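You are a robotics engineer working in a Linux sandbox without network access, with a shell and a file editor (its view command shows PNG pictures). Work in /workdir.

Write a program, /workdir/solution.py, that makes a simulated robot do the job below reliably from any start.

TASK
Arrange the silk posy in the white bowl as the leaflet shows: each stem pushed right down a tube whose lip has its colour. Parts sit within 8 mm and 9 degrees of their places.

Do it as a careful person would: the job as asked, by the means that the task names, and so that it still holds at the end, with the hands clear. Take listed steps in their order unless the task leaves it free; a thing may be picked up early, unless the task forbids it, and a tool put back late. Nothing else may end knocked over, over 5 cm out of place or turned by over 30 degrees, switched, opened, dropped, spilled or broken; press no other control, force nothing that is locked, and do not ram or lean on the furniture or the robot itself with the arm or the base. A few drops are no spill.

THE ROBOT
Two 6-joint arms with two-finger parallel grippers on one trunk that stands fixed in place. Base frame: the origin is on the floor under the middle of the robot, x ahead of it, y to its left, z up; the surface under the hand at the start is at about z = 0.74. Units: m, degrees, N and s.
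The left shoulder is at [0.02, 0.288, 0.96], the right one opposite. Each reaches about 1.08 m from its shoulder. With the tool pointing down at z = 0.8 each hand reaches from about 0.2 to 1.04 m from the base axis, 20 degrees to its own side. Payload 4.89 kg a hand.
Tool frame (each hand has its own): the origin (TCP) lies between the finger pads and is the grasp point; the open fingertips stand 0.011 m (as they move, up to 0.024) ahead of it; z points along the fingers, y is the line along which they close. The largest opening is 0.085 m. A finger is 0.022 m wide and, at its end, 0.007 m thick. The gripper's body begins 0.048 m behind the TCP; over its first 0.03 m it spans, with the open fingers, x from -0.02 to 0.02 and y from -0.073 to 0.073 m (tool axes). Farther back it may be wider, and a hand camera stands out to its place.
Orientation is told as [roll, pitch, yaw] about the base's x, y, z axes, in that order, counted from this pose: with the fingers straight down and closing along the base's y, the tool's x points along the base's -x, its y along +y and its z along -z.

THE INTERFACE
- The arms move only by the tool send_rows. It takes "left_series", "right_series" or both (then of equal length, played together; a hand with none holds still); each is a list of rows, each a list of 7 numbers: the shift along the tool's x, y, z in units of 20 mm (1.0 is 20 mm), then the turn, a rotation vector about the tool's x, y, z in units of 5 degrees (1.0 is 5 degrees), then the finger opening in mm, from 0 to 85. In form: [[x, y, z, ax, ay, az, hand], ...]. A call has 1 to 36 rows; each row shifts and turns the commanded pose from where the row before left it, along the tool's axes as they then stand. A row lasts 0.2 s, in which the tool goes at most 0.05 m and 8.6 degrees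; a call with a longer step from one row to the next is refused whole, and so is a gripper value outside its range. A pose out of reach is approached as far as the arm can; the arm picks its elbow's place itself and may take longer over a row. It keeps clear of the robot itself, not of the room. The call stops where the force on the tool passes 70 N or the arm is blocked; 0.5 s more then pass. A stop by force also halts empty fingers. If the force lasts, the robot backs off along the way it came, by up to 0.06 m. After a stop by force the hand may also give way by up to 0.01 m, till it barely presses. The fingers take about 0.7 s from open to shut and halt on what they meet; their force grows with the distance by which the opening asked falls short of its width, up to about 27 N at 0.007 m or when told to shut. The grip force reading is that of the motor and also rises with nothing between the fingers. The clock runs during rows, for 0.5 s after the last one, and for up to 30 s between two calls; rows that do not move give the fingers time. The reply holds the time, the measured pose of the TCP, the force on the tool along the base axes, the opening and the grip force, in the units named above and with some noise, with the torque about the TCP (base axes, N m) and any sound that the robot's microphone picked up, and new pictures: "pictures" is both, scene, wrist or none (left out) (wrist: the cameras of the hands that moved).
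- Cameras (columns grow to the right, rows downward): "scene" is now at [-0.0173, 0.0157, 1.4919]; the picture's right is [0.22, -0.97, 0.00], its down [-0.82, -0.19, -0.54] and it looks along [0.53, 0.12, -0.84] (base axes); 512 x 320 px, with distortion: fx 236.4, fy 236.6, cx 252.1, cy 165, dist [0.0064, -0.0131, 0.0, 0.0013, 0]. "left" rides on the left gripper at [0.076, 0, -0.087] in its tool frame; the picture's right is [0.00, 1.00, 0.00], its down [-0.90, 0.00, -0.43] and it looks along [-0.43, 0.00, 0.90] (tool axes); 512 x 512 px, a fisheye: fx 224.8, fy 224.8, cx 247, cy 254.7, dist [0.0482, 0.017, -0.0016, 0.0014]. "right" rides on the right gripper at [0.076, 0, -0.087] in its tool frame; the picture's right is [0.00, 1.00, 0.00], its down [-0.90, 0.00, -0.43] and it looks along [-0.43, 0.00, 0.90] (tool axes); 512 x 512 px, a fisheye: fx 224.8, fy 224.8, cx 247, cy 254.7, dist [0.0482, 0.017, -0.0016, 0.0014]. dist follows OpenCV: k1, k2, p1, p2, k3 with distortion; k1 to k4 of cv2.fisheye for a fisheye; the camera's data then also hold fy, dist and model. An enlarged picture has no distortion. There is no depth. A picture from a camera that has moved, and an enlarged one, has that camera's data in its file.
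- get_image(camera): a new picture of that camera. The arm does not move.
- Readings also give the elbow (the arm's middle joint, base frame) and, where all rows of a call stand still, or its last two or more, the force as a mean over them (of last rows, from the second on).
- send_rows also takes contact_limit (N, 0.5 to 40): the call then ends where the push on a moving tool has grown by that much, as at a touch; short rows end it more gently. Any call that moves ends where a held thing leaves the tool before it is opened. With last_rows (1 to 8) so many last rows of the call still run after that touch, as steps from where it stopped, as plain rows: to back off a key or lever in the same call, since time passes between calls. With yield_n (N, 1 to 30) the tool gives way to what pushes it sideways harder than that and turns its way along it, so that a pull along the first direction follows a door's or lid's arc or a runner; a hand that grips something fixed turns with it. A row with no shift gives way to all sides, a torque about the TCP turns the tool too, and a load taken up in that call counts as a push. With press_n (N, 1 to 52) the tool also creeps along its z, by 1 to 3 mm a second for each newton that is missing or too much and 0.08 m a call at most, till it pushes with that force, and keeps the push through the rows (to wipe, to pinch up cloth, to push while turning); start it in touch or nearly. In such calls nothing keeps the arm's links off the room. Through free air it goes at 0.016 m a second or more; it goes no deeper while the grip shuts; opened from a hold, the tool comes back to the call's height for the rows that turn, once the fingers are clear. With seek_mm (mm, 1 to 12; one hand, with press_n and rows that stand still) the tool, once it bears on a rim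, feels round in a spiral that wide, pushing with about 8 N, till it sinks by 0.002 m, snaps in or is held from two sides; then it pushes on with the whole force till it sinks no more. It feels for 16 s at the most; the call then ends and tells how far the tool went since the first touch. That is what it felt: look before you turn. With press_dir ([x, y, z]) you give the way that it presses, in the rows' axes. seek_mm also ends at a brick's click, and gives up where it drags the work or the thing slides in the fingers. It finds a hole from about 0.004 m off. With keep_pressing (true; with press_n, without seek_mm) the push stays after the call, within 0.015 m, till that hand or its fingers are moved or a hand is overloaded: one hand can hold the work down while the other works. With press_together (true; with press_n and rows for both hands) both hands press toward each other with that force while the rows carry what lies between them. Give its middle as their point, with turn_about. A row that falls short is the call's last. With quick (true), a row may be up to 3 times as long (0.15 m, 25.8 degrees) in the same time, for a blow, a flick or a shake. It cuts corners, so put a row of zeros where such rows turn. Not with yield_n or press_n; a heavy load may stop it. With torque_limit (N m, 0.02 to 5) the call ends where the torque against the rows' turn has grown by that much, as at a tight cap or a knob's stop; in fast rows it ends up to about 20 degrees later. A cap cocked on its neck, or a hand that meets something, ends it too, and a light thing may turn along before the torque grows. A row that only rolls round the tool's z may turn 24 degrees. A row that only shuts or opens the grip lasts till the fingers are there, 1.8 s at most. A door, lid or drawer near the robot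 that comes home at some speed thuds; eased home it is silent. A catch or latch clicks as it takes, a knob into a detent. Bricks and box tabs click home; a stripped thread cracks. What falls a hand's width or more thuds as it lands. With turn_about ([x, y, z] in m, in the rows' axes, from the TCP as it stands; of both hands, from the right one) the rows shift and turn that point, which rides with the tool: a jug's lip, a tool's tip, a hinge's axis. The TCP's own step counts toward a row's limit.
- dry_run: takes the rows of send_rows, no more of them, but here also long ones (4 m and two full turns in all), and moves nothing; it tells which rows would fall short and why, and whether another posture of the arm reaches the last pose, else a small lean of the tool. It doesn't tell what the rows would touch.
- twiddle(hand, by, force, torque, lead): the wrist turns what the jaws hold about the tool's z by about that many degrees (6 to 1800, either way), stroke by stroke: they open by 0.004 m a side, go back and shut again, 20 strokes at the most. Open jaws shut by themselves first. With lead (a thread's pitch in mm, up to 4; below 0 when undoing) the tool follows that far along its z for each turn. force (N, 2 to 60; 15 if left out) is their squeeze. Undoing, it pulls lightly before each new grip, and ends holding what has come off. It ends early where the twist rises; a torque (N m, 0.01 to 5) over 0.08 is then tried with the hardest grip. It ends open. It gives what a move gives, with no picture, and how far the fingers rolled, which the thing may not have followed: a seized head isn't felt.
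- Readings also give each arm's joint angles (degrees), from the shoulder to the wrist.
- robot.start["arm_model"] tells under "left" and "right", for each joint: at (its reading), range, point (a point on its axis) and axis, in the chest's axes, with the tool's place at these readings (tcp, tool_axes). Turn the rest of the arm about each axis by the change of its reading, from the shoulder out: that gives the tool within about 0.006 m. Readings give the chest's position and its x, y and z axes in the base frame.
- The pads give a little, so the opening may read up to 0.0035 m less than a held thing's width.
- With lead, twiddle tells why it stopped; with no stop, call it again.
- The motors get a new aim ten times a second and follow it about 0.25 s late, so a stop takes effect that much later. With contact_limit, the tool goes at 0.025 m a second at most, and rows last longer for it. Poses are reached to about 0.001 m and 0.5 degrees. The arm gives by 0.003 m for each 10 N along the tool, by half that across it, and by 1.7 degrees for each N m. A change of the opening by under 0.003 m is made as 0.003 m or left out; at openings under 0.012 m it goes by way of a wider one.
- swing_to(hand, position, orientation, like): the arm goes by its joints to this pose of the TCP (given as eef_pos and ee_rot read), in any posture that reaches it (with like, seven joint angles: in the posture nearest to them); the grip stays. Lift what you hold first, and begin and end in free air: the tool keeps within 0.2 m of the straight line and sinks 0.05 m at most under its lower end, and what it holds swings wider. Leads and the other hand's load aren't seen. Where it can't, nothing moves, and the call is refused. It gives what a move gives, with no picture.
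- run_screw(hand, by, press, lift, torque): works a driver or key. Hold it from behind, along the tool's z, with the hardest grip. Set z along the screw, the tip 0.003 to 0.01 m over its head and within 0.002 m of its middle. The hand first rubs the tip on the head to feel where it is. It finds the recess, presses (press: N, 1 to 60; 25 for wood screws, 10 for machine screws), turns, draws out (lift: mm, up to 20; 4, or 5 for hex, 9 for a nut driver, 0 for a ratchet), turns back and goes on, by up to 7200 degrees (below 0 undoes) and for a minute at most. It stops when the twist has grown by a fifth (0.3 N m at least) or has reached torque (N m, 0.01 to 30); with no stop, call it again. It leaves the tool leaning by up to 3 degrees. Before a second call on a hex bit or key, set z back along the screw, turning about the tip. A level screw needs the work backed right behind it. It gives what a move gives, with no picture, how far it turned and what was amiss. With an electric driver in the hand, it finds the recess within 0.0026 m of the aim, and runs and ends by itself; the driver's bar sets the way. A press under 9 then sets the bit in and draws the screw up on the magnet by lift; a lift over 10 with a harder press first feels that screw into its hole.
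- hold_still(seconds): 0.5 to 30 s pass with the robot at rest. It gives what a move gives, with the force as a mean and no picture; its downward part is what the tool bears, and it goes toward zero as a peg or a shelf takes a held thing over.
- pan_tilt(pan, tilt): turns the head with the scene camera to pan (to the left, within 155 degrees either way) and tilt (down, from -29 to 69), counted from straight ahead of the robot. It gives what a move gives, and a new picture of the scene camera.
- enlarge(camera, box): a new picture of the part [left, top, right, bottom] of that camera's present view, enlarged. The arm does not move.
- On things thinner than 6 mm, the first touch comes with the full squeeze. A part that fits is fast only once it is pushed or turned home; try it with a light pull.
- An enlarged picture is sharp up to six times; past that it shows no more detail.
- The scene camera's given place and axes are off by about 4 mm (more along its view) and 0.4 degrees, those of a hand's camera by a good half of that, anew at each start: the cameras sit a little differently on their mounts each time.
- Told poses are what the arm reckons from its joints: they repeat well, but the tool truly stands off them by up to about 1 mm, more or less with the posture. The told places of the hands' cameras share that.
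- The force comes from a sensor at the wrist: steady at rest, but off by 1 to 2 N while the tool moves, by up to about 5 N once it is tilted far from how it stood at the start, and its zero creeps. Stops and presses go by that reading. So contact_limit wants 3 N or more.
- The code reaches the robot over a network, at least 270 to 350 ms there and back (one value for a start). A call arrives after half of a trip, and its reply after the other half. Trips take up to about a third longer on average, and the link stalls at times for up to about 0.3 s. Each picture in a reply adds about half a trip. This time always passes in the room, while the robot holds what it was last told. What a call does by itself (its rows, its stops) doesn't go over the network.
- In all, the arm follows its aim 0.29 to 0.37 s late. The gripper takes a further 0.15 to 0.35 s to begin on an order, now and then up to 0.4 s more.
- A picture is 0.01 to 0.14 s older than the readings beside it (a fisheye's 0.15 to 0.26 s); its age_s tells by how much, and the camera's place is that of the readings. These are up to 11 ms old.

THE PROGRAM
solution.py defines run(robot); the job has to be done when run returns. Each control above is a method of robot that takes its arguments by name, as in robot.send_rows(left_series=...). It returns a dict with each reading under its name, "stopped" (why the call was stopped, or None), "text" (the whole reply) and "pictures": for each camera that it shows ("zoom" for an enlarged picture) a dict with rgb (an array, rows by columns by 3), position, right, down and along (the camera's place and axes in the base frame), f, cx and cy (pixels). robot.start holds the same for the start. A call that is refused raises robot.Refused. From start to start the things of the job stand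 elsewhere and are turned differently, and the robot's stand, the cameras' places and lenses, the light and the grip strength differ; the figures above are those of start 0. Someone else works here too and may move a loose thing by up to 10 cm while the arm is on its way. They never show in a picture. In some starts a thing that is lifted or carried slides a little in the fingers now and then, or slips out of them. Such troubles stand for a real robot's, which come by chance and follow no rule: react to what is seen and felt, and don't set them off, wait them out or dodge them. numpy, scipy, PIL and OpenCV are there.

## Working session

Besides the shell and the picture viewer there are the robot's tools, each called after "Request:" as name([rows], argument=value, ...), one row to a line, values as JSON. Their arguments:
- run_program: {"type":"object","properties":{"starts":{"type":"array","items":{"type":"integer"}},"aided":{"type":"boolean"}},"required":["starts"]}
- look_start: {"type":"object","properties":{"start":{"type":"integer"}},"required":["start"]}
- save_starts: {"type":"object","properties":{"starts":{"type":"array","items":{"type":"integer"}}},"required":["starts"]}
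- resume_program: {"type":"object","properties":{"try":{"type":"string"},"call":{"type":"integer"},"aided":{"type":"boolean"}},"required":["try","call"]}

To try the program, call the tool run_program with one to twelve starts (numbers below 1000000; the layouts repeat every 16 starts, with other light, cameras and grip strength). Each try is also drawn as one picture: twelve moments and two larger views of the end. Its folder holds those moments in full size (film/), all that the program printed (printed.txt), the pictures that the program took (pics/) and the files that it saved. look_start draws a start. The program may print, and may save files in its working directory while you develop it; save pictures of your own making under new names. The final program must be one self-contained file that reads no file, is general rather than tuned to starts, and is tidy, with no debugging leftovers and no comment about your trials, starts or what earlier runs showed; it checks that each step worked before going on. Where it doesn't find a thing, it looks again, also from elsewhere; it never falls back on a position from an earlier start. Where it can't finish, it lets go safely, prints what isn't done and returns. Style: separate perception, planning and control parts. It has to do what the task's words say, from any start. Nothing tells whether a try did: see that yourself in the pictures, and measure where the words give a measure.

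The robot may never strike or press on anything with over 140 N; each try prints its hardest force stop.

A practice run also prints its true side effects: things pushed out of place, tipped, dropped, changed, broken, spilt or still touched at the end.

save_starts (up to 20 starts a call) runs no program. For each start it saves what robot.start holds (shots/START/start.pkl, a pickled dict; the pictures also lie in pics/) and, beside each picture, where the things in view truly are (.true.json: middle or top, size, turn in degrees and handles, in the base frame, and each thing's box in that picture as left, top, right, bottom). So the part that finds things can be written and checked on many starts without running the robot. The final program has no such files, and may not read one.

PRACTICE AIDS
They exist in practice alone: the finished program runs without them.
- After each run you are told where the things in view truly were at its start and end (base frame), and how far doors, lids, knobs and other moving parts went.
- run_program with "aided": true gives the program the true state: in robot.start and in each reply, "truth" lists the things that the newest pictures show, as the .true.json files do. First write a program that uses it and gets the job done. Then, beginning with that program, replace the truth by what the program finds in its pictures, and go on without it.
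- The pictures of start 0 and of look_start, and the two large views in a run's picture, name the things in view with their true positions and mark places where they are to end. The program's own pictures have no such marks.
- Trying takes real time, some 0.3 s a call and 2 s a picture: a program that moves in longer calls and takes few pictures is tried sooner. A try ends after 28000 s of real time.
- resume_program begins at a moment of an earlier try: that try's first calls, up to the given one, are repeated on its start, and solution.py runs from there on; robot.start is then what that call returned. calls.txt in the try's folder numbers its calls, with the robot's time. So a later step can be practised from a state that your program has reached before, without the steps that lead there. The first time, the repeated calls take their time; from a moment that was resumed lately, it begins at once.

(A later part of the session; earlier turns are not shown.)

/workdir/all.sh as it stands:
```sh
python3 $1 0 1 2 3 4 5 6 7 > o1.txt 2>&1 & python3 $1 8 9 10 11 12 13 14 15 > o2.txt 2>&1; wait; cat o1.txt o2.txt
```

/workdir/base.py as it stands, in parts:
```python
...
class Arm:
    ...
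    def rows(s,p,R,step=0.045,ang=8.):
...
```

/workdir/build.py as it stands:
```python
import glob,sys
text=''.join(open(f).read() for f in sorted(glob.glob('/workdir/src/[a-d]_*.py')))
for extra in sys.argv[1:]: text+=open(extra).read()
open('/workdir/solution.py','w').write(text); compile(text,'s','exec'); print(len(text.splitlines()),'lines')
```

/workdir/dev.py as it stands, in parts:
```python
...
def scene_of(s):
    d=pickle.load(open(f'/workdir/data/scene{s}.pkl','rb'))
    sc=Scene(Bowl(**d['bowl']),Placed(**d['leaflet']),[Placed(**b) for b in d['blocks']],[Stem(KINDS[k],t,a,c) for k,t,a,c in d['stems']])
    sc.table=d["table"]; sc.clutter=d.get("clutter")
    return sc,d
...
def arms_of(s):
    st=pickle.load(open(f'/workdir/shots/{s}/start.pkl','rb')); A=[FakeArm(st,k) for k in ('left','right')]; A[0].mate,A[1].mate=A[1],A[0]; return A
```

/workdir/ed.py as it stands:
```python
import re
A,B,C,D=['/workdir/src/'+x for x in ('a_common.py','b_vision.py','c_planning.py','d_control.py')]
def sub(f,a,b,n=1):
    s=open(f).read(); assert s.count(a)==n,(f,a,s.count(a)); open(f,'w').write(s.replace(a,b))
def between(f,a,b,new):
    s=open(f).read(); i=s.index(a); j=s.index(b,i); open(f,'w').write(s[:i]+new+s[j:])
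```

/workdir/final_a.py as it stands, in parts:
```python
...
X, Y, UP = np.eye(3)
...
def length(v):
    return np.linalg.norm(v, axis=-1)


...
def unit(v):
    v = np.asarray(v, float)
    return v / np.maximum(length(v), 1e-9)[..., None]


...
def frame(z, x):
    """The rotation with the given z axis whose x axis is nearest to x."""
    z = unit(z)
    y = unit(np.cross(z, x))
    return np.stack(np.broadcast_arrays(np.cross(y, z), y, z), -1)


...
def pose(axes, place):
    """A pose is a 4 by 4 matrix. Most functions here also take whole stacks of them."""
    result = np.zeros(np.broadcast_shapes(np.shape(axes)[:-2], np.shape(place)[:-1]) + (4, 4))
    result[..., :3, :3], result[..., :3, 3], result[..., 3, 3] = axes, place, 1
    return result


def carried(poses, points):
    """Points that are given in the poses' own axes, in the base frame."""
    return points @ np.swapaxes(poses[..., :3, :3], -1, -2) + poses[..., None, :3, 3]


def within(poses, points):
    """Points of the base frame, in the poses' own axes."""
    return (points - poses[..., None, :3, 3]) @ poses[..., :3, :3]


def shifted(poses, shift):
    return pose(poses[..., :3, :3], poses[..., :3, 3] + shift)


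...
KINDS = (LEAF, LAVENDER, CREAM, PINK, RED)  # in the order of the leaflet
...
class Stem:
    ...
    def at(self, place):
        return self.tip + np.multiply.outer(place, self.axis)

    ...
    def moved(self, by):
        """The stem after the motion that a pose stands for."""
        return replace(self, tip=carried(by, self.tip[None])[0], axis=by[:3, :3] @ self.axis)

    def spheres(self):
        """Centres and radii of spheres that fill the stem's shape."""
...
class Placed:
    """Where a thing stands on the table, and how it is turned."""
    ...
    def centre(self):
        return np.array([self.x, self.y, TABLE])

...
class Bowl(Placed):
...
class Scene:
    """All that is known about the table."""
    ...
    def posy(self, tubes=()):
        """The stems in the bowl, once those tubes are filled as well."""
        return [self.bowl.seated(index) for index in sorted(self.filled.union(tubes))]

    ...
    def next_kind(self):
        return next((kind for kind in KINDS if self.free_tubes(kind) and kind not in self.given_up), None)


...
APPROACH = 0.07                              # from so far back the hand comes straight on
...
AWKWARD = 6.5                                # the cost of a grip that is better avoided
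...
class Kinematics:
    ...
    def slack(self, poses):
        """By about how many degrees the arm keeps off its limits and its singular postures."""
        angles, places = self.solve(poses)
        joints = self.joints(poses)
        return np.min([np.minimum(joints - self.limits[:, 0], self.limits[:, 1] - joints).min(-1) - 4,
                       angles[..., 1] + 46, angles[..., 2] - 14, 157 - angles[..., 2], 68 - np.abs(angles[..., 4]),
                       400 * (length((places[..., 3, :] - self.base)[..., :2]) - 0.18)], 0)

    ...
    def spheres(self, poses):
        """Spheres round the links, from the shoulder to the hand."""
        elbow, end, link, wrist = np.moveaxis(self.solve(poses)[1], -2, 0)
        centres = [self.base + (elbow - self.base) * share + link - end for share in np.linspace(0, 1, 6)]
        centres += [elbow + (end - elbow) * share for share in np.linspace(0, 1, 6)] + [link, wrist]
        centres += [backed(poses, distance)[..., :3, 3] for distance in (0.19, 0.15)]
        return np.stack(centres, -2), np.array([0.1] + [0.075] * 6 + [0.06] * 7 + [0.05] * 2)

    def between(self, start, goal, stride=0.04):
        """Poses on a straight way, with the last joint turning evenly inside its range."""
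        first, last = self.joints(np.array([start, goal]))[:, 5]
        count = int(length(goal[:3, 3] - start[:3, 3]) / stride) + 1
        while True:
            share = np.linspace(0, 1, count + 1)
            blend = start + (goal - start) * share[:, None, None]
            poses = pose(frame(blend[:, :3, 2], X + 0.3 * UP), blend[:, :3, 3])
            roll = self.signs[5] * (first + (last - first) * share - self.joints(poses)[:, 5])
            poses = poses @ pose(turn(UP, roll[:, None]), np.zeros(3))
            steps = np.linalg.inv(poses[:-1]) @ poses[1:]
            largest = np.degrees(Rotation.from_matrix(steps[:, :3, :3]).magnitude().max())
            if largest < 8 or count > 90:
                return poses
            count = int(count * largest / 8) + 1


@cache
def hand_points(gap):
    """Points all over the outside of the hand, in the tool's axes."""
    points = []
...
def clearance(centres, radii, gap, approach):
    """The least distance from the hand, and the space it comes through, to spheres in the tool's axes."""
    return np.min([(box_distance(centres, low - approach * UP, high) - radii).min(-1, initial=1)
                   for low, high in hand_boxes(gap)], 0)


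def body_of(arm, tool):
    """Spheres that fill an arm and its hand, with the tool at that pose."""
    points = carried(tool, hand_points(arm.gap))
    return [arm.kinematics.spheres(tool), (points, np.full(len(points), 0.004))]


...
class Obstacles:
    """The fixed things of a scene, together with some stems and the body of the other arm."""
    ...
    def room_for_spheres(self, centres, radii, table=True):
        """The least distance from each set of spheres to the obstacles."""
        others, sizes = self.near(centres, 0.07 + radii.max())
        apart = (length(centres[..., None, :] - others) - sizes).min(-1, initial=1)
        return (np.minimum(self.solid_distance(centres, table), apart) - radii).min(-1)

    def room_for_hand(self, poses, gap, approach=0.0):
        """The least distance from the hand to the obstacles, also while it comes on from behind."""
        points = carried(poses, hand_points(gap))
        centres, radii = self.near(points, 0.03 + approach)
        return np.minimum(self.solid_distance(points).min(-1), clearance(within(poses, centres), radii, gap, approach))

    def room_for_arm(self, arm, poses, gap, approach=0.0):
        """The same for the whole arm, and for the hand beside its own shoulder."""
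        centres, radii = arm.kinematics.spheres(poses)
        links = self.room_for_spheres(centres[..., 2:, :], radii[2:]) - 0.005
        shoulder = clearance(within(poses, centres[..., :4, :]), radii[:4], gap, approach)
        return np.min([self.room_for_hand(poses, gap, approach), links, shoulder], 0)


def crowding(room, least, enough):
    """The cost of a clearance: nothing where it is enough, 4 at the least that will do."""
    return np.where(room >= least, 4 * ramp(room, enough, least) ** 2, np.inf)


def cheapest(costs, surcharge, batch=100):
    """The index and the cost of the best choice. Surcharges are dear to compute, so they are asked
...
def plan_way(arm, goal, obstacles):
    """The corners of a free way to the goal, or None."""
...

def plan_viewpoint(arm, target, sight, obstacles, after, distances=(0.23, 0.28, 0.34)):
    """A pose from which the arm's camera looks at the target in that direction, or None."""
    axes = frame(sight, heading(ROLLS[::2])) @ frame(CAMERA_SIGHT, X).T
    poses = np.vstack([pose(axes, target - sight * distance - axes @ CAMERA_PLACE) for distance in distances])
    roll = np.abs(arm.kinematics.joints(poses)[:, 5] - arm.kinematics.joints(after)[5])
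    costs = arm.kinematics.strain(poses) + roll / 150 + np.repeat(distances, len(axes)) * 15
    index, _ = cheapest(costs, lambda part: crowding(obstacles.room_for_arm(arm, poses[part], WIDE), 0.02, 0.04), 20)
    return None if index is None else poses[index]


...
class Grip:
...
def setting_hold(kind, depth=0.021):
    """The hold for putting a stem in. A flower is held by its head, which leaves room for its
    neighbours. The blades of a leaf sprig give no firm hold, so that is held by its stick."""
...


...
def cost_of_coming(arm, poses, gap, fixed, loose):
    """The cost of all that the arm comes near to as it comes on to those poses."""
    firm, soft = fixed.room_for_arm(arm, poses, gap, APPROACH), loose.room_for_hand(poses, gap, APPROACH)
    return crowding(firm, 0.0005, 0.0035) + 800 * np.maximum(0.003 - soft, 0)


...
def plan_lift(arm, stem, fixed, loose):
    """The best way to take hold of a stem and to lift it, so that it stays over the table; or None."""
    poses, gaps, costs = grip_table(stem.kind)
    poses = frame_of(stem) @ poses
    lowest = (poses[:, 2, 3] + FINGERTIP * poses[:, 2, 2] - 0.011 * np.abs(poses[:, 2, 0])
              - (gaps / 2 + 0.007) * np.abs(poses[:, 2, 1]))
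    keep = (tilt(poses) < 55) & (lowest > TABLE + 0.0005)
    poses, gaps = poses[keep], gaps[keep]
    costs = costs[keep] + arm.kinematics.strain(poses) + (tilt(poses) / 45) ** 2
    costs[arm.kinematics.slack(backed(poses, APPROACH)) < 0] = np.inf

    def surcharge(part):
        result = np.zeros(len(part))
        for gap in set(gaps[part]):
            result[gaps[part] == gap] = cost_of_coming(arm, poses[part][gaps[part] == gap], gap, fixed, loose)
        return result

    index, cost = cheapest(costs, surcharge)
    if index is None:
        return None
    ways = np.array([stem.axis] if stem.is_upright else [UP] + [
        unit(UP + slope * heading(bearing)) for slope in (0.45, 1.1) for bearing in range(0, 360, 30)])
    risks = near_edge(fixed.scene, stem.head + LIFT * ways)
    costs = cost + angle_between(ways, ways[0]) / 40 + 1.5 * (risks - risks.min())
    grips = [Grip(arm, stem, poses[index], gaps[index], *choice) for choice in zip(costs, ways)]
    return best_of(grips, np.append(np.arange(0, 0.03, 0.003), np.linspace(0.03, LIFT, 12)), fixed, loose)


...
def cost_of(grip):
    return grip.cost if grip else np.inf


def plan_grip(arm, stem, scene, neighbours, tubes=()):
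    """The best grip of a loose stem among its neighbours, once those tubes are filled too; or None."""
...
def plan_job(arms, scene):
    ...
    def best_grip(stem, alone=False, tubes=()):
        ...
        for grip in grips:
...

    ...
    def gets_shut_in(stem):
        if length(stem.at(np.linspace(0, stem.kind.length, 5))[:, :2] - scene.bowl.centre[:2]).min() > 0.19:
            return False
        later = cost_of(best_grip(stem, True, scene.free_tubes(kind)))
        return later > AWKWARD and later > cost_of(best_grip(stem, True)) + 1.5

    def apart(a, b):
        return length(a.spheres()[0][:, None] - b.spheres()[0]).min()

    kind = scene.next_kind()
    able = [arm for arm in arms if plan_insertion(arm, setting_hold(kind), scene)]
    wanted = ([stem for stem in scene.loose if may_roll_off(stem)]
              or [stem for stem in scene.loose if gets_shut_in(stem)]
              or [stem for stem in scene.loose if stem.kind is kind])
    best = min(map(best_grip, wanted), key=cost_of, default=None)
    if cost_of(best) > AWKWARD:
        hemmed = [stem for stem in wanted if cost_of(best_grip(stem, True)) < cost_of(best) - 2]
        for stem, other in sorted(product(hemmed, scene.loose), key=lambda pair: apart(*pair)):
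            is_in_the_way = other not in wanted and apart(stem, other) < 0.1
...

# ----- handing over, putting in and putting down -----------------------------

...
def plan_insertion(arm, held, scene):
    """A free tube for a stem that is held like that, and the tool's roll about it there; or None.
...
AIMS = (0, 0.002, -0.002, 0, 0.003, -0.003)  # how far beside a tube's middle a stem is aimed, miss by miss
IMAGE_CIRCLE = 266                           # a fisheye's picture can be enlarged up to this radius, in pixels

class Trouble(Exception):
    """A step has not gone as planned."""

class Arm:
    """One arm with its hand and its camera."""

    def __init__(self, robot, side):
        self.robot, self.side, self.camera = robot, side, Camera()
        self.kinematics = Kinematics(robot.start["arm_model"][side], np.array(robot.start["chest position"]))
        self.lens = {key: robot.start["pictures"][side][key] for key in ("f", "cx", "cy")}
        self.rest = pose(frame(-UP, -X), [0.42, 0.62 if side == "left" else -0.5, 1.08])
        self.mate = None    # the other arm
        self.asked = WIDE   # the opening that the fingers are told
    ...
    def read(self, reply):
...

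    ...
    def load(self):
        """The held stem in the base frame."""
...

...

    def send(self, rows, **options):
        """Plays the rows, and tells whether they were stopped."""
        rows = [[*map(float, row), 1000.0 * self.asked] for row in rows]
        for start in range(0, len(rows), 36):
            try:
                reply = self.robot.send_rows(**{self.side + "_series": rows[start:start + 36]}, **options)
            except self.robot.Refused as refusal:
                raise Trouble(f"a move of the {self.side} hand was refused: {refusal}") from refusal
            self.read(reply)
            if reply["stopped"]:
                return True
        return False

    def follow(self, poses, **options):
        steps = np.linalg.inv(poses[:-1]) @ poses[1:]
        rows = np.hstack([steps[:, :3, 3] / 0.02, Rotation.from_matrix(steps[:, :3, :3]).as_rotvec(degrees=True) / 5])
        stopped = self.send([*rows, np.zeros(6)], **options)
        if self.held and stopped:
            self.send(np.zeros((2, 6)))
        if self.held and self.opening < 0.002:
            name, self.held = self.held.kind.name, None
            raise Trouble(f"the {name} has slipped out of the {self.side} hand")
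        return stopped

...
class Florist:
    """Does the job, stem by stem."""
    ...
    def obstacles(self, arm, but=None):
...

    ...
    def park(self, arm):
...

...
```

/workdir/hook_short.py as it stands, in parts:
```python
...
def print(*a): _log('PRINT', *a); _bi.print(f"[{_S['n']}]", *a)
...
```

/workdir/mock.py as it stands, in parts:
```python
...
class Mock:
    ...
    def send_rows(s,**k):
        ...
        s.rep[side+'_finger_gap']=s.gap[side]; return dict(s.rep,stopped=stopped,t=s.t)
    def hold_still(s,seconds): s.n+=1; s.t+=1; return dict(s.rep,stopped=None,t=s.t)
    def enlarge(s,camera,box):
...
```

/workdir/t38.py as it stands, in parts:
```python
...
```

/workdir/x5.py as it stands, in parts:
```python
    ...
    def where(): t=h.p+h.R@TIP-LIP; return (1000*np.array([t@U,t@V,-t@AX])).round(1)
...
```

View /tmp/a.png

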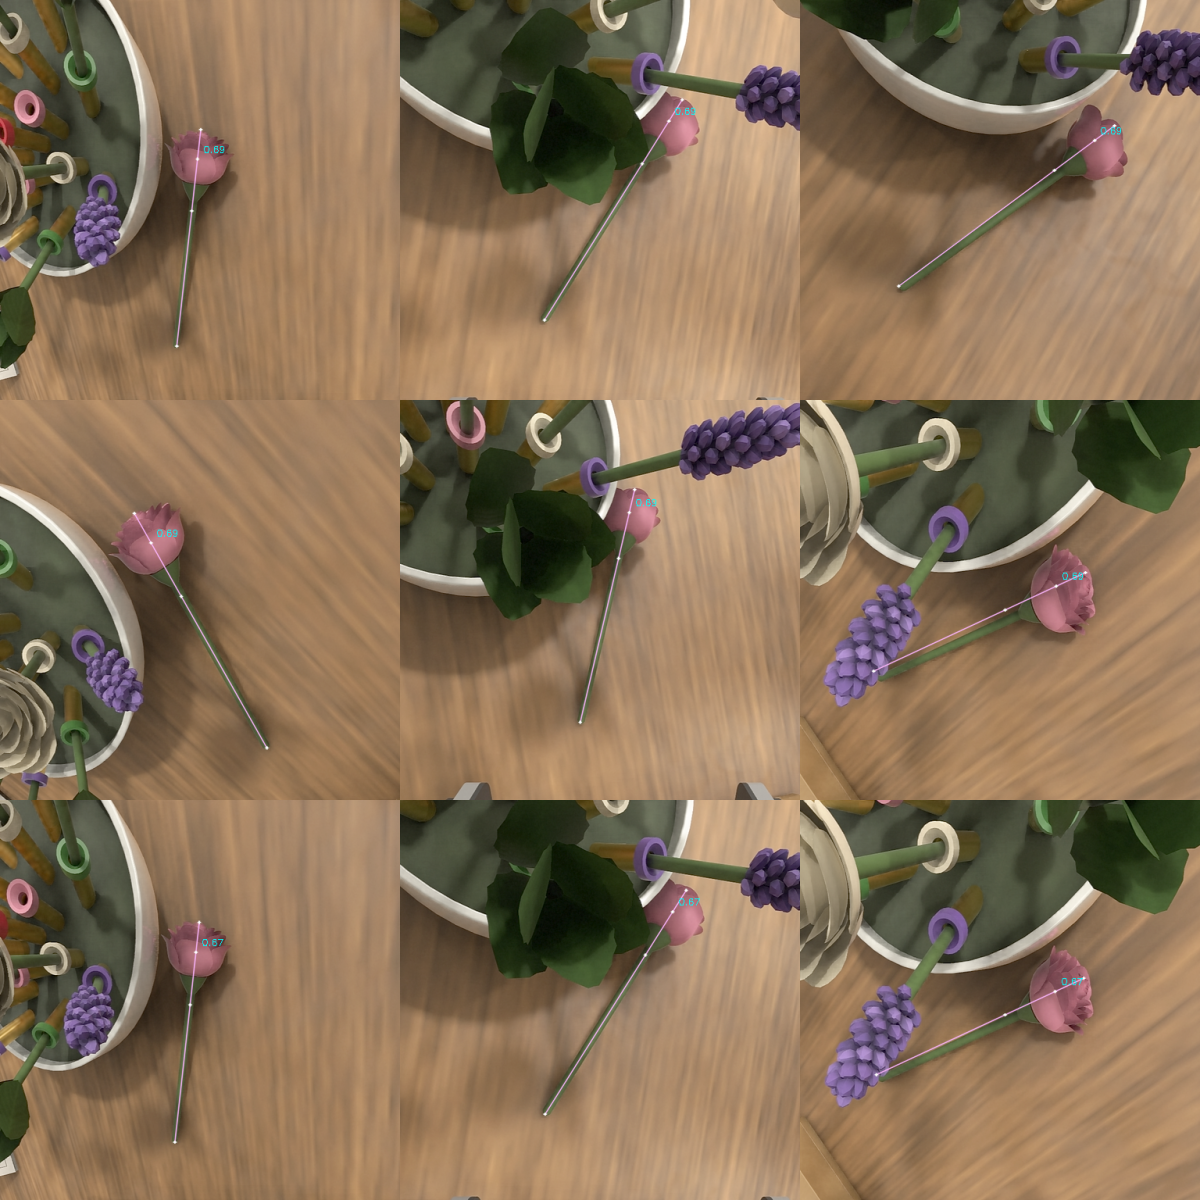

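```bash
cd /workdir && export OMP_NUM_THREADS=1 && cat > t42.py <<'EOF'
from dev import *
rng=np.random.default_rng(1)
for s in map(int,sys.argv[1:]):
    sc,d=scene_of(s); A=arms_of(s)
    for st in sc.loose:
        dist=length(st.at(np.linspace(0,st.kind.length,5))[:,:2]-sc.bowl.centre[:2]).min()
        if dist>.19: continue
        k=KINDS.index(st.kind); rows=[]
        for trial in range(3):
            x=Stem(st.kind,st.tip+(rng.normal(size=3)*[.002,.002,.0008] if trial else 0),st.axis)
            cs=[min(cost_of(plan_grip(a,x,sc,[],range(n))) for a in A) for n in (0,4,8,12,16)[:min(k,3)+2]]
            rows.append(' '.join(f'{c:4.1f}' for c in cs))
            if cs[-1]<cs[0]+.3 and cs[0]<3: break
        else: print(s,st.kind.name[:4],f'{dist:.3f}',' | '.join(rows),flush=True)
EOF
bash all.sh t42.py; python3 - <<'EOF'
L=[l.split() for l in open('/workdir/runs/034_start50/calls.txt')]
t=[float(l[1]) for l in L]; k=[l[3][0] for l in L]
for i in range(1,len(L)-8):
    if k[i]=='h' and k[i+1]=='s' and 'h' in k[i+2:i+6] and 'e' not in k[i+1:i+5]: print(i+1,t[i],' '.join(f'{k[j]}{t[j]-t[j-1]:.1f}' for j in range(i+1,i+8)))
EOF
```

```text
0 leaf 0.149  2.9  6.6 |  2.5  7.3 |  2.3  5.9
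0 crea 0.119  0.5  2.6  2.6  2.6 |  0.5  2.5  2.5  2.5 |  0.4  2.5  2.5  2.5
0 pink 0.160  0.4  0.4  2.5  2.5  2.5 |  0.4  0.4  1.9  1.9  1.9 |  0.3  0.3  2.4  2.4  2.4
1 leaf 0.114  2.2  6.1 |  2.2  6.0 |  1.5  6.7
1 crea 0.116  0.3  3.7  3.7  3.7 |  0.7  3.8  3.8  3.8 |  0.3  3.6  3.6  3.6
1 pink 0.126  1.3  6.2 17.5 17.5 17.5 |  1.9  7.7 26.4 26.4 26.4 |  1.0  5.5 19.3 19.3 19.3
2 leaf 0.102  0.4  1.0 |  0.3  2.0 |  0.7  2.8
2 crea 0.147  0.8  4.1  4.1  4.1 |  0.8  4.1  4.1  4.1 |  0.8  4.3  4.3  4.3
2 crea 0.139  0.2  0.6  1.4  1.4 |  0.1  0.5  1.4  1.4 |  0.3  0.7  1.4  1.4
2 pink 0.153  0.3  0.3  2.0  2.0  2.0 |  0.2  0.2  2.0  2.0  2.0 |  0.3  0.3  2.1  2.1  2.1
2 pink 0.108  0.7  2.4  3.8  3.8  3.8 |  0.7  2.4  4.3  4.3  4.3 |  0.7  2.4  4.7  4.7  4.7
3 pink 0.158  0.3  0.7  0.7  0.7  0.7 |  0.5  1.6  1.6  1.6  1.6 |  0.3  0.7  0.7  0.7  0.7
5 leaf 0.152  1.1  3.5 |  1.0  3.5 |  2.3  3.7
5 leaf 0.132  0.7  4.3 |  0.7  4.2 |  1.0  4.5
5 pink 0.136  0.6  0.8  1.6  1.6  1.6 |  0.5  0.8  1.8  1.8  1.8 |  0.6  1.4  1.6  1.6  1.6
6 pink 0.095  0.1  0.9  1.5  1.5  1.5 |  0.1  0.9  1.5  1.5  1.5 |  0.1  1.0  1.6  1.6  1.6
7 pink 0.129  0.5  1.4  2.0  2.0  2.0 |  0.5  1.3  2.4  2.4  2.4 |  0.5  1.7  2.4  2.4  2.4
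7 pink 0.098  4.5  4.5 10.3 10.3 10.3 |  3.1  3.5  7.3  7.3  7.3 |  6.0  6.0 26.7 26.7 26.7
9 crea 0.130  0.7  4.8  4.8  4.8 |  0.7  4.5  4.5  4.5 |  0.7  4.5  4.5  4.5
9 pink 0.106  0.7  1.6  1.6  1.6  1.6 |  0.7  1.6  1.6  1.6  1.6 |  0.7  1.6  1.6  1.6  1.6
10 leaf 0.167  0.7  1.3 |  0.7  1.3 |  0.7  1.3
10 crea 0.144  0.3  2.6  3.8  3.8 |  0.3  1.8  3.3  3.3 |  0.4  2.2  4.0  4.0
10 red  0.169  0.9  4.3  4.4  4.4  4.4 |  0.2  3.5  4.0  4.0  4.0 |  0.5  3.1  4.3  4.3  4.3
11 leaf 0.141  1.6  4.4 |  1.7  4.5 |  2.2  4.8
11 leaf 0.123  4.0  4.0 |  4.0  4.0 |  4.0  4.0
11 crea 0.137  0.4  0.6  3.0  3.0 |  0.4  0.4  2.7  2.7 |  0.5  0.5  3.1  3.1
11 pink 0.118  0.2  2.0  2.7  2.7  2.7 |  0.1  1.7  2.9  2.9  2.9 |  0.5  2.1  3.3  3.3  3.3
11 pink 0.130  0.6  3.5  4.8  4.8  4.8 |  0.7  3.8  5.1  5.1  5.1 |  0.6  3.2  4.5  4.5  4.5
12 red  0.160  0.1  1.4  1.4  1.4  1.4 |  0.1  1.7  1.7  1.7  1.7 |  0.1  1.5  1.5  1.5  1.5
13 crea 0.101  0.0  0.0  0.9  0.9 |  0.0  0.0  0.9  0.9 |  0.0  0.0  0.9  0.9
14 leaf 0.110  0.7  7.7 |  1.4  8.1 |  1.1  9.7
14 crea 0.136  0.1  1.1  1.1  1.1 |  0.1  1.2  1.2  1.2 |  0.1  1.1  1.1  1.1
15 leaf 0.169  3.7  3.7 |  4.0  4.0 |  4.0  4.0
53 118.5 s3.7 s2.3 s2.9 h1.4 s2.5 s6.0 s5.3
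57 128.8 s2.5 s6.0 s5.3 h1.4 e0.4 e0.7 s5.6
85 201.9 s3.7 s2.4 s2.8 h1.4 s2.5 s3.8 s5.5
89 212.2 s2.5 s3.8 s5.5 h1.5 e0.4 e0.6 s5.9
118 284.6 s3.7 s2.1 s2.9 h1.3 s2.5 s2.1 s3.4
154 364.1 s3.7 s2.0 s3.0 h1.3 s2.5 s3.9 s5.0
158 374.1 s2.5 s3.9 s5.0 h1.4 e0.3 e0.6 s5.5
188 453.5 s3.7 s2.2 s2.9 h1.4 s2.5 s7.9 s5.5
192 463.7 s2.5 s7.9 s5.5 h1.3 e0.4 e0.6 s5.8
222 544.3 s3.6 s2.3 s3.0 h1.4 s2.4 s4.2 s5.1
226 554.6 s2.4 s4.2 s5.1 h1.4 e0.4 e0.7 s5.4
258 630.9 s3.7 s2.0 s2.9 h1.5 s2.5 s7.1 s5.6
262 641.0 s2.5 s7.1 s5.6 h1.4 e0.4 e0.6 s6.0
290 714.4 s3.6 s2.1 s2.8 h1.5 s2.4 s6.5 s4.8
294 724.4 s2.4 s6.5 s4.8 h1.3 e0.4 e0.5 s5.1
323 799.9 s3.7 s2.1 s2.8 h1.4 s2.4 s4.1 s5.8
327 809.9 s2.4 s4.1 s5.8 h1.3 e0.4 e0.6 s2.1
368 906.4 s3.7 s1.7 s2.9 h1.3 s2.5 s2.2 s2.1
395 967.2 s3.1 s3.7 s2.9 s4.9 h1.4 e0.3 e0.6
427 1045.8 s3.8 s2.1 s2.8 h1.5 s2.5 s6.4 s4.7
431 1056.0 s2.5 s6.4 s4.7 h1.3 e0.4 e0.7 s2.9
472 1171.0 s3.6 s2.1 s2.9 h1.4 s2.4 s3.6 s5.0
476 1181.0 s2.4 s3.6 s5.0 h1.5 e0.3 e0.7 s2.1
519 1284.7 s3.6 s2.0 s2.9 h1.3 s2.6 s4.1 s7.6
523 1294.5 s2.6 s4.1 s7.6 h1.4 e0.4 e0.6 s2.6
564 1400.5 s3.7 s2.2 s3.0 h1.5 s2.6 s5.3 s5.7
568 1410.9 s2.6 s5.3 s5.7 h1.4 e0.5 e0.6 s2.3
590 1462.7 s2.4 s2.9 s2.3 s4.8 h1.4 e0.4 e0.6
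620 1536.9 s3.7 s2.2 s2.9 h1.3 s2.5 s3.1 s4.9
624 1547.0 s2.5 s3.1 s4.9 h1.3 e0.4 e0.6 s5.2
670 1652.4 s3.7 s2.1 s2.9 h1.4 s2.5 s8.0 s5.2
674 1662.5 s2.5 s8.0 s5.2 h1.4 e0.4 e0.6 s2.5
713 1759.6 s3.7 s2.3 s2.9 h1.3 s2.5 s3.7 s5.7
717 1769.8 s2.5 s3.7 s5.7 h1.4 e0.5 e0.5 s2.3
757 1864.1 s3.6 s2.3 s2.8 h1.4 s2.4 s3.2 s5.4
761 1874.2 s2.4 s3.2 s5.4 h1.3 e0.4 e0.5 s2.5
```

```bash
cd /workdir && export OMP_NUM_THREADS=1 && python3 - <<'EOF'
L=[l.split() for l in open('/workdir/runs/034_start50/calls.txt')]
t=[float(l[1]) for l in L]; k=[l[3][0] for l in L]
for a,b in ((352,425),(560,622)):
    print(' '.join(f'{j+1}{k[j]}{t[j]-t[j-1]:.1f}' for j in range(a,b))); print()
EOF
cat > dbg.py <<'EOF'


def run(robot):
    s = robot.start
    print(s["text"][:1500], s["stopped"])
EOF
python3 build.py dbg.py
```

```text
353s3.2 354s1.4 355s2.1 356s2.7 357e0.4 358s12.5 359s4.2 360s2.5 361e0.3 362s3.1 363e0.4 364s2.2 365e0.4 366s2.4 367s1.4 368h1.4 369s3.7 370s1.7 371s2.9 372h1.3 373s2.5 374s2.2 375s2.1 376s2.0 377s5.5 378h1.3 379e0.4 380e0.5 381s2.2 382s1.5 383s3.7 384s2.3 385s2.1 386s2.2 387s2.5 388h1.3 389e0.4 390e0.6 391s5.1 392s3.2 393s3.7 394s2.6 395h1.3 396s3.1 397s3.7 398s2.9 399s4.9 400h1.4 401e0.3 402e0.6 403s5.3 404s3.3 405s3.4 406s2.7 407h1.3 408e0.4 409s3.4 410s1.9 411s4.2 412s3.1 413s1.5 414s2.1 415s2.8 416e0.4 417s9.4 418s1.8 419s2.1 420e0.4 421s3.1 422e0.4 423s2.4 424e0.3 425s3.1

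561e0.5 562s5.7 563s1.6 564h1.4 565s3.7 566s2.2 567s3.0 568h1.5 569s2.6 570s5.3 571s5.7 572h1.4 573e0.5 574e0.6 575s2.3 576s1.5 577s3.6 578s3.0 579s2.0 580s2.3 581s3.1 582h1.3 583e0.4 584e0.5 585s5.3 586s1.5 587s2.8 588s2.6 589s2.1 590h1.4 591s2.4 592s2.9 593s2.3 594s4.8 595h1.4 596e0.4 597e0.6 598s5.3 599s2.7 600s2.8 601s2.1 602h1.5 603e0.3 604s3.5 605s2.1 606s4.4 607s3.1 608s1.5 609s2.0 610s2.7 611e0.4 612s11.6 613e0.5 614s2.9 615e0.4 616s3.3 617e0.4 618s3.1 619s1.4 620h1.4 621s3.7 622s2.2

1895 lines
```

Request:
resume_program(try="034_start50", call=370)

```text
start 50: the program ran to its end; ended at 912 s after 0 calls; force stops 1, the hardest at 70 N; side effects: ps cream3 is still touched; picture: runs/037_start50/film.png
truly, at the start (base frame, m): posy bowl middle [0.553, 0.174, 0.779], turned -90.0 degrees; leaf sprig middle [0.695, 0.235, 0.75], turned 84.0 degrees; leaf sprig middle [0.697, -0.119, 0.75], turned 137.0 degrees; leaf sprig middle [0.482, 0.646, 0.75], turned 59.0 degrees; leaf sprig middle [0.404, -0.31, 0.75], turned 21.0 degrees; lavender stem middle [0.441, 0.394, 0.808], turned -90.0 degrees; lavender stem middle [0.442, -0.195, 0.808], turned 0.0 degrees; lavender stem middle [0.513, 0.544, 0.808], turned 90.0 degrees; lavender stem middle [0.512, -0.047, 0.808], turned 180.0 degrees; cream rose middle [0.695, 0.401, 0.751], turned -84.0 degrees; cream rose middle [0.623, -0.041, 0.751], turned 11.0 degrees; cream rose middle [0.402, 0.166, 0.751], turned -165.0 degrees; cream rose middle [0.698, 0.075, 0.751], turned 9.0 degrees; pink rose middle [0.585, 0.304, 0.751], turned -65.0 degrees; pink rose middle [0.416, -0.023, 0.752], turned 140.0 degrees; pink rose middle [0.469, 0.31, 0.751], turned -75.0 degrees
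truly, at the end (base frame, m): posy bowl middle [0.553, 0.174, 0.779], turned -89.0 degrees; leaf sprig middle [0.557, 0.091, 0.836], turned -23.0 degrees; leaf sprig middle [0.47, 0.17, 0.835], turned -118.0 degrees; leaf sprig middle [0.549, 0.256, 0.835], turned 149.0 degrees; leaf sprig middle [0.635, 0.177, 0.836], turned 77.0 degrees; lavender stem middle [0.616, 0.239, 0.834], turned 70.0 degrees; lavender stem middle [0.618, 0.11, 0.834], turned 52.0 degrees; lavender stem middle [0.487, 0.237, 0.834], turned -89.0 degrees; lavender stem middle [0.49, 0.108, 0.834], turned 51.0 degrees; cream rose middle [0.596, 0.132, 0.844], turned -34.0 degrees; cream rose middle [0.623, -0.041, 0.751], turned 11.0 degrees; cream rose middle [0.402, 0.166, 0.751], turned -165.0 degrees; cream rose middle [0.697, 0.074, 0.752], turned 10.0 degrees; pink rose middle [0.585, 0.304, 0.751], turned -65.0 degrees; pink rose middle [0.418, -0.025, 0.751], turned 140.0 degrees; pink rose middle [0.469, 0.31, 0.751], turned -75.0 degrees
t: 911.8
left_eef_pos: [0.7052, 0.0696, 0.7739]
left_ee_rot: [-19.7, -1.1, -82.1]
left_contact_force: [-1.2, -1.2, 2.3]
left_mean force: [-0.34, -0.12, 2.74]
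left_moment: [0.13, -0.04, -0.04]
left_finger_gap: 0.0043
left_finger_force: 35.7
left_joint angles: [15.1, 53.9, 0.0, 63.1, 99.1, 81.4, -68.5]
left_elbow: [0.3899, 0.324, 1.21]
right_eef_pos: [0.42, -0.4998, 1.0816]
right_ee_rot: [-0.3, -0.2, 0.0]
right_contact_force: [1.5, -0.7, -0.6]
right_mean force: [1.53, -0.85, -0.64]
right_moment: [0.1, 0.21, -0.01]
right_finger_gap: 0.0532
right_finger_force: 0.0
right_joint angles: [-33.7, -20.4, 0.0, 115.6, 95.5, 90.1, -33.7]
right_elbow: [-0.0589, -0.3321, 1.3579]
left joints allow a turn about the tool's z of: [100.0, -240.0]
chest position: [0.0001, 0.0, 0.9599]
chest axes: [[1.0, 0.0, 0.0], [0.0, 1.0, 0.0], [0.0, 0.0, 1.0]]
head pan, tilt: [7.8, 52.9]
stops so far: 1, the hardest at 70 N
stopped in row 2 (left hand): the force on the tool passed its limit at 70 N (the readings are from after the stop); the commanded pose is now the measured one stopped in row 2 (left hand): the force on the tool passed its limit at 70 N (the readings are from after the stop); the commanded pose is now the measured one
```

```bash
cd /workdir && cp final_a.py solution.py && grep -h "TEXT.*short\|off goal" runs/0{16,18,22,32,33}*/dev.txt | cut -c1-220 | head -30; grep -n "plan_way\|room_for_arm" src/*.py t10.py hook.py | cut -c1-170
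```

```text
[  61  137.1]   off goal left False [3.2, 1.6, -2.5] [0.42 0.62 1.08]
[ 294  685.8]   off goal right False [-5.1, -0.6, -2.8] [0.39 0.31 0.94]
[ 787 1654.4]   off goal left False [-4.3, 1.2, -1.8] [ 0.47 -0.14  0.98]
[ 116  278.3]   off goal left False [-0.2, 0.0, -4.3] [ 0.47 -0.15  0.99]
[ 198  479.4]   off goal right False [3.2, -1.0, -3.8] [0.47 0.25 0.94]
[ 258  642.7]   off goal right False [-2.0, -1.2, -3.6] [0.39 0.19 0.94]
[ 317  802.1]   off goal right False [3.1, -0.2, -2.9] [0.39 0.2  0.98]
[  58  130.3]   off goal left False [-0.9, 0.9, -4.1] [ 0.47 -0.16  0.99]
[1171 2964.6]   off goal right False [-0.6, -1.7, -4.5] [0.46 0.25 0.98]
[ 114  268.1]   off goal left False [2.8, 0.4, -3.5] [ 0.47 -0.1   0.99]
[ 147  350.5]   off goal right False [2.3, -0.3, -3.6] [ 0.42 -0.5   1.08]
[ 103  225.5]   off goal left False [-3.7, -0.8, -2.3] [0.42 0.62 1.08]
[ 383  892.1]   off goal right False [-2.0, -0.7, -5.2] [ 0.42 -0.5   1.08]
[ 866 1967.4]   off goal right False [4.1, 0.5, -1.4] [0.5  0.31 1.03]
[ 279  676.4]   off goal left False [0.3, 0.7, -4.5] [0.42 0.62 1.08]
[ 233  545.3]   off goal left False [-2.0, 0.5, -4.4] [ 0.47 -0.15  0.99]
[ 543 1209.2]   off goal right False [-2.3, -0.1, -3.7] [0.47 0.32 1.04]
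[ 709 1579.2]   off goal right False [-4.8, 1.0, 1.7] [0.46 0.31 1.04]
[ 406  937.0]   off goal left False [-3.7, 2.0, -2.6] [ 0.3  -0.05  0.84]
[ 534 1213.6]   off goal left False [-0.7, 0.5, -4.1] [0.42 0.62 1.08]
[ 549 1357.6]   off goal left False [-2.0, 0.9, -3.6] [ 0.47 -0.14  0.98]
[  74  167.2]   off goal right False [-0.8, 2.3, 4.0] [ 0.42 -0.5   1.08]
[ 900 1923.0]   off goal right False [-3.1, 1.2, 4.5] [ 0.42 -0.5   1.08]
[ 140  329.9]   off goal left False [-2.6, 0.3, -3.1] [ 0.47 -0.16  0.99]
[  84  201.6]   off goal left False [4.2, 1.0, 1.2] [0.42 0.62 1.08]
[  59  131.9]   off goal right False [-0.3, -0.9, -4.4] [0.46 0.37 0.98]
[  63  140.4]   off goal right False [2.9, -0.8, -3.0] [ 0.42 -0.5   1.08]
[ 270  611.5]   off goal right False [-0.4, -0.6, -4.8] [ 0.42 -0.5   1.08]
[ 301  688.6]   off goal left False [1.2, 0.9, -3.9] [ 0.44 -0.3   0.9 ]
[ 428 1029.8]   off goal left False [3.0, -0.2, 3.6] [0.42 0.62 1.08]
src/c_planning.py:179:    def room_for_arm(self, arm, poses, gap, approach=0.0):
src/c_planning.py:208:def plan_way(arm, goal, obstacles):
src/c_planning.py:211:        result = obstacles.room_for_arm(arm, poses, arm.gap)
src/c_planning.py:245:    index, _ = cheapest(costs, lambda part: crowding(obstacles.room_for_arm(arm, poses[part], WIDE), 0.02, 0.04), 20)
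src/c_planning.py:379:    firm, soft = fixed.room_for_arm(arm, poses, gap, APPROACH), loose.room_for_hand(poses, gap, APPROACH)
src/c_planning.py:533:        return min(links.room_for_arm(helper, choice[1::2], WIDE).min(),
src/c_planning.py:534:                   Obstacles(scene, body=body_of(holder, choice[0]), solid=False).room_for_arm(helper, choice[1], WIDE),
src/c_planning.py:535:                   parked.room_for_arm(holder, choice[0], holder.gap))
src/c_planning.py:538:        rooms = [obstacles.room_for_arm(arm, poses, WIDE) for arm, poses in zip(arms, np.swapaxes(choices[part], 0, 1))]
src/c_planning.py:558:        rooms = [obstacles.room_for_arm(taker, poses[part], opening, APPROACH) for opening in (gap, kind.width)]
src/c_planning.py:575:        room = np.minimum(obstacles.room_for_arm(arm, poses, width_held(held) + RELEASE, APPROACH),
src/c_planning.py:576:                          obstacles.room_for_arm(arm, above, width_held(held)))
src/c_planning.py:610:                        + crowding(obstacles.room_for_arm(arm, poses, arm.gap + RELEASE, APPROACH), 0.002, 0.004))
src/d_control.py:148:        way = plan_way(arm, goal, obstacles)
src/d_control.py:203:                if arm.kinematics.slack(goal) > 0 and self.obstacles(arm).room_for_arm(arm, goal, WIDE) > 0.015:
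t10.py:10:        o=other(a); w=plan_way(a,goal,Obstacles(sc,sc.posy()+sc.loose+([o.held.moved(o.pose)] if o.held else []),body_of(o,o.pose)))
```

```bash
cd /workdir && grep "TEXT.*short" runs/0{16,18,22,32,33}*/dev.txt | cut -c1-260 | head; cp -r src src_v8 && cat > e9.py <<'EOF'
from ed import *
sub(C,'''        centres, radii = arm.kinematics.spheres(poses)
        links = self.room_for_spheres(centres[..., 2:, :], radii[2:]) - 0.005
        shoulder = clearance(within(poses, centres[..., :4, :]), radii[:4], gap, approach)
        return np.min([self.room_for_hand(poses, gap, approach), links, shoulder], 0)
''','''        rooms = [self.room_for_hand(poses, gap, approach)]
        for each in (backed(poses, distance) for distance in {0.0, approach}):
            centres, radii = arm.kinematics.spheres(each)
            rooms.append(self.room_for_spheres(centres[..., 2:, :], radii[2:]) - 0.005)
            rooms.append(clearance(within(each, centres[..., :4, :]), radii[:4], gap, 0))
        return np.min(rooms, 0)
''')
between(C,'def plan_way(','def plan_viewpoint(','''def plan_ways(arm, goal, obstacles):
    """The free ways to the goal, the best first. A way is a list of its corners."""
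    def room(poses):
        result = obstacles.room_for_arm(arm, poses, arm.gap)
        if arm.held:
            centres, radii = arm.held.spheres()
            result = np.minimum(result, obstacles.room_for_spheres(carried(poses, centres), radii))
        return result

    @cache
    def surcharge(index):
        poses = arm.kinematics.along([arm.pose] + ways[index])
        if arm.kinematics.slack(poses).min() < min(0, slack_at_ends - 1):
            return np.inf
        return crowding(room(poses).min(), min(0.008, room_at_ends - 0.003), room_at_ends - 0.002)

    ends = np.array([arm.pose, goal])
    room_at_ends, slack_at_ends = min(room(ends).min(), 0.03), arm.kinematics.slack(ends).min()
    straight, ways = arm.kinematics.along(ends), [[goal]]
    for height, pull, shares in product((0.93, 0.99, 1.05, 1.11, 1.18), (0, 0.12), product((0, 0.3), (0.7, 1))):
        corners = straight[np.round(np.array(shares) * (len(straight) - 1)).astype(int)]
        inward = unit((arm.rest - corners)[:, :3, 3] * [1, 1, 0])
        corners = shifted(corners, UP * np.maximum(height - corners[:, 2:3, 3], 0) + pull * inward)
        ways.append([corner for corner in corners if length((ends - corner)[:, :3, 3]).min() > 0.005] + [goal])
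    lengths = [length(np.diff(np.array([arm.pose] + way)[:, :3, 3], axis=0)).sum() + 0.1 * len(way) for way in ways]
    costs = 2 * np.array(lengths)
    while (index := cheapest(costs, lambda part: surcharge(part[0]), 1)[0]) is not None:
        costs[index] = np.inf
        yield ways[index]


''')
sub(C,'''            count = int(count * largest / 8) + 1
''','''            count = int(count * largest / 8) + 1

    def along(self, corners):
        """Poses on the way through those corners."""
        return np.vstack([self.between(start, goal, 0.025) for start, goal in zip(corners, corners[1:])])
''')
sub(C,'''    return crowding(firm, 0.0005, 0.0035) + 800 * np.maximum(0.003 - soft, 0)
''','''    cost = crowding(firm, 0.0005, 0.0035) + 800 * np.maximum(0.003 - soft, 0)
    return np.where(arm.kinematics.slack(backed(poses, APPROACH)) > 0, cost, np.inf)
''')
sub(C,'''    costs[arm.kinematics.slack(backed(poses, APPROACH)) < 0] = np.inf
''','')
sub(C,'''        return later > AWKWARD and later > cost_of(best_grip(stem, True)) + 1.5
''','''        return later > AWKWARD - 2 and later > cost_of(best_grip(stem, True)) + 1.5
''')
between(C,'''    kind = scene.next_kind()
    able =''','# ----- handing over','''    def first_grip(wanted):
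        best = min(map(best_grip, wanted), key=cost_of, default=None)
        if cost_of(best) > AWKWARD:
            hemmed = [stem for stem in wanted if cost_of(best_grip(stem, True)) < cost_of(best) - 2]
            for stem, other in sorted(product(hemmed, scene.loose), key=lambda pair: apart(*pair)):
                is_in_the_way = other not in wanted and apart(stem, other) < 0.1
                if is_in_the_way and cost_of(grip := best_grip(other)) < cost_of(best) - 2:
                    return grip
        return best

    kind = scene.next_kind()
    able = [arm for arm in arms if plan_insertion(arm, setting_hold(kind), scene)]
    for is_wanted in (may_roll_off, gets_shut_in, lambda stem: stem.kind is kind):
        if grip := first_grip([stem for stem in scene.loose if is_wanted(stem)]):
            return grip
    return None


''')
between(D,'    def send(self, rows','        if self.held and stopped:','''    def series(self, rows):
        return {self.side + "_series": [[*map(float, row), 1000.0 * self.asked] for row in rows]}

    def send(self, rows, **options):
        """Plays the rows, and tells whether they were stopped."""
        for start in range(0, len(rows), MOST_ROWS):
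            try:
                reply = self.robot.send_rows(**self.series(rows[start:start + MOST_ROWS]), **options)
            except self.robot.Refused as refusal:
                raise Trouble(f"a move of the {self.side} hand was refused: {refusal}") from refusal
            self.read(reply)
            if reply["stopped"]:
                return True
        return False

    def can_go(self, way):
        """Asks the robot whether the arm gets along that way without meeting a limit or the robot itself."""
        poses = self.kinematics.along([self.pose] + way)
        rows = rows_along(poses[np.linspace(0, len(poses) - 1, min(len(poses), MOST_ROWS + 1)).astype(int)])
        try:
            return "would fall short" not in self.robot.dry_run(**self.series(rows))["text"]
        except self.robot.Refused:
            return False

    def follow(self, poses, **options):
        stopped = self.send([*rows_along(poses), np.zeros(6)], **options)
''')
sub(D,'''class Arm:
''','''def rows_along(poses):
    """The shifts and turns from pose to pose, in the units of the robot's rows."""
    steps = np.linalg.inv(poses[:-1]) @ poses[1:]
    return np.hstack([steps[:, :3, 3] / 0.02, Rotation.from_matrix(steps[:, :3, :3]).as_rotvec(degrees=True) / 5])


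class Arm:
''')
sub(D,'''IMAGE_CIRCLE = 266 ''','''MOST_ROWS = 36                               # in one call
IMAGE_CIRCLE = 266 ''')
sub(D,'''        way = plan_way(arm, goal, obstacles)
''','''        way = next(filter(arm.can_go, plan_ways(arm, goal, obstacles)), None)
''')
sub('t10.py','w=plan_way(a,goal,Obstacles(sc,sc.posy()+sc.loose+([o.held.moved(o.pose)] if o.held else []),body_of(o,o.pose)))','w=next(plan_ways(a,goal,Obstacles(sc,sc.posy()+sc.loose+([o.held.moved(o.pose)] if o.held else []),body_of(o,o.pose))),None)')
sub('mock.py','    def hold_still(','''    def dry_run(s,**k): s.n+=1; s.t+=.3; assert all(0<len(v)<=36 for v in k.values()); return dict(text='every row is in reach')
    def hold_still(''')
EOF
python3 e9.py && export OMP_NUM_THREADS=1 && python3 t38.py | tail -12 && cat > dbg.py <<'EOF'


def run(robot):
    import pickle, time
    s = robot.start
    old = pickle.load(open('/workdir/shots/7/start.pkl', 'rb'))
    for k in ('arm_model', 'pictures'): s[k] = s.get(k) or old[k]
    f = Florist(robot); L, R = f.arms; L.asked = .004
    d = pickle.load(open('/workdir/data/scene55.pkl', 'rb'))
    sc = f.scene = Scene(Bowl(**d['bowl']), Placed(**d['leaflet']), [Placed(**b) for b in d['blocks']], [])
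    sc.table = d['table']; sc.clutter = d['clutter']; sc.filled = set(range(15))
    for goal in (L.rest, pose(frame(-UP, -X), [.496, .62, 1.06])):
        t = time.time()
        print([(len(w), int(L.can_go(w)), round(float(L.kinematics.slack(L.kinematics.along([L.pose] + w)).min()), 1)) for w in plan_ways(L, goal, f.obstacles(L))], time.time() - t)
    try: f.park(L); print('parked', L.pose[:3, 3])
    except Trouble as t: print(t)
EOF
python3 build.py dbg.py
```

```text
8 left plan_lift (np.float64(10.3), array([0.485, 0.225, 0.771]), 38, 'slack', array([10.1,  6.1]), array([-0.36,  0.21,  0.91]))
8 left plan_push None
8 right plan_lift (np.float64(10.6), array([0.485, 0.225, 0.771]), 38, 'slack', array([34.9, 23.1]), array([-0.36,  0.21,  0.91]))
8 right plan_push None
12 left plan_lift (np.float64(10.3), array([0.485, 0.225, 0.771]), 38, 'slack', array([10.1,  6.1]), array([-0.36,  0.21,  0.91]))
12 left plan_push None
12 right plan_lift (np.float64(10.6), array([0.485, 0.225, 0.771]), 38, 'slack', array([34.9, 23.1]), array([-0.36,  0.21,  0.91]))
12 right plan_push None
15 left plan_lift (np.float64(10.3), array([0.485, 0.225, 0.771]), 38, 'slack', array([10.1,  6.1]), array([-0.36,  0.21,  0.91]))
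15 left plan_push None
15 right plan_lift (np.float64(10.6), array([0.485, 0.225, 0.771]), 38, 'slack', array([34.9, 23.1]), array([-0.36,  0.21,  0.91]))
15 right plan_push None
1931 lines
```

Request:
resume_program(try="034_start55", call=830)

```text
start 55: the program ran to its end; ended at 2083 s after 75 calls; force stops 0; side effects: none; picture: runs/038_start55/film.png
truly, at the start (base frame, m): posy bowl middle [0.57, 0.149, 0.779], turned -81.0 degrees; leaf sprig middle [0.711, 0.554, 0.752], turned -164.0 degrees; leaf sprig middle [0.375, -0.263, 0.75], turned -126.0 degrees; leaf sprig middle [0.393, 0.285, 0.75], turned 64.0 degrees; leaf sprig middle [0.45, -0.318, 0.75], turned 154.0 degrees; lavender stem middle [0.391, 0.394, 0.808], turned -90.0 degrees; lavender stem middle [0.42, -0.237, 0.808], turned 5.0 degrees; lavender stem middle [0.463, 0.544, 0.808], turned 90.0 degrees; lavender stem middle [0.476, -0.084, 0.808], turned -177.0 degrees; cream rose middle [0.456, 0.317, 0.751], turned 97.0 degrees; cream rose middle [0.511, -0.075, 0.78], turned -25.0 degrees; cream rose middle [0.328, 0.541, 0.751], turned -3.0 degrees; cream rose middle [0.389, 0.088, 0.752], turned 116.0 degrees; pink rose middle [0.498, 0.231, 0.751], turned 160.0 degrees; pink rose middle [0.323, -0.023, 0.751], turned -2.0 degrees; pink rose middle [0.626, 0.289, 0.752], turned -80.0 degrees
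truly, at the end (base frame, m): posy bowl middle [0.569, 0.149, 0.779], turned -81.0 degrees; leaf sprig middle [0.554, 0.23, 0.836], turned -177.0 degrees; leaf sprig middle [0.489, 0.134, 0.836], turned -87.0 degrees; leaf sprig middle [0.65, 0.165, 0.835], turned 68.0 degrees; leaf sprig middle [0.579, 0.067, 0.835], turned -140.0 degrees; lavender stem middle [0.495, 0.203, 0.834], turned -90.0 degrees; lavender stem middle [0.643, 0.096, 0.834], turned 61.0 degrees; lavender stem middle [0.622, 0.223, 0.834], turned -170.0 degrees; lavender stem middle [0.515, 0.076, 0.834], turned 175.0 degrees; cream rose middle [0.617, 0.114, 0.844], turned -44.0 degrees; cream rose middle [0.52, 0.184, 0.844], turned -119.0 degrees; cream rose middle [0.534, 0.101, 0.844], turned -72.0 degrees; cream rose middle [0.603, 0.198, 0.844], turned -117.0 degrees; pink rose middle [0.498, 0.231, 0.751], turned 160.0 degrees; pink rose middle [0.562, 0.188, 0.856], turned -30.0 degrees; pink rose middle [0.576, 0.11, 0.856], turned -164.0 degrees
[(2, 0, -3.3), (2, 0, -2.7), (2, 0, -3.1), (2, 0, -2.7), (3, 0, -3.3), (2, 0, -2.7), (3, 0, -2.7), (3, 0, -3.1), (3, 0, -2.7), (3, 0, -2.9), (3, 0, -3.4), (3, 0, -2.9), (3, 0, -3.4), (3, 0, -2.7), (3, 0, -3.7), (3, 0, -2.8), (3, 0, -3.7), (3, 0, -2.7), (3, 0, -2.7), (3, 0, -3.2), (3, 0, -2.8), (3, 0, -3.2), (3, 0, -2.7), (3, 0, -2.7)] 13.463388442993164
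[(1, 0, -3.3), (2, 0, -3.2), (2, 0, -3.0), (2, 0, -2.7), (2, 0, -2.8), (3, 0, -3.2), (2, 0, -2.7), (3, 0, -3.0), (2, 0, -2.7), (3, 0, -2.7), (3, 0, -2.8), (3, 0, -2.7), (3, 0, -2.7), (3, 0, -2.7), (3, 0, -2.7), (3, 0, -3.4), (3, 0, -2.7), (3, 0, -2.7), (3, 0, -3.5), (3, 0, -3.4), (3, 0, -2.7), (3, 0, -3.5), (3, 0, -2.7), (3, 0, -3.2), (3, 0, -2.7), (3, 0, -3.2), (3, 0, -2.7)] 16.101905345916748
there is no free way for the left hand
```

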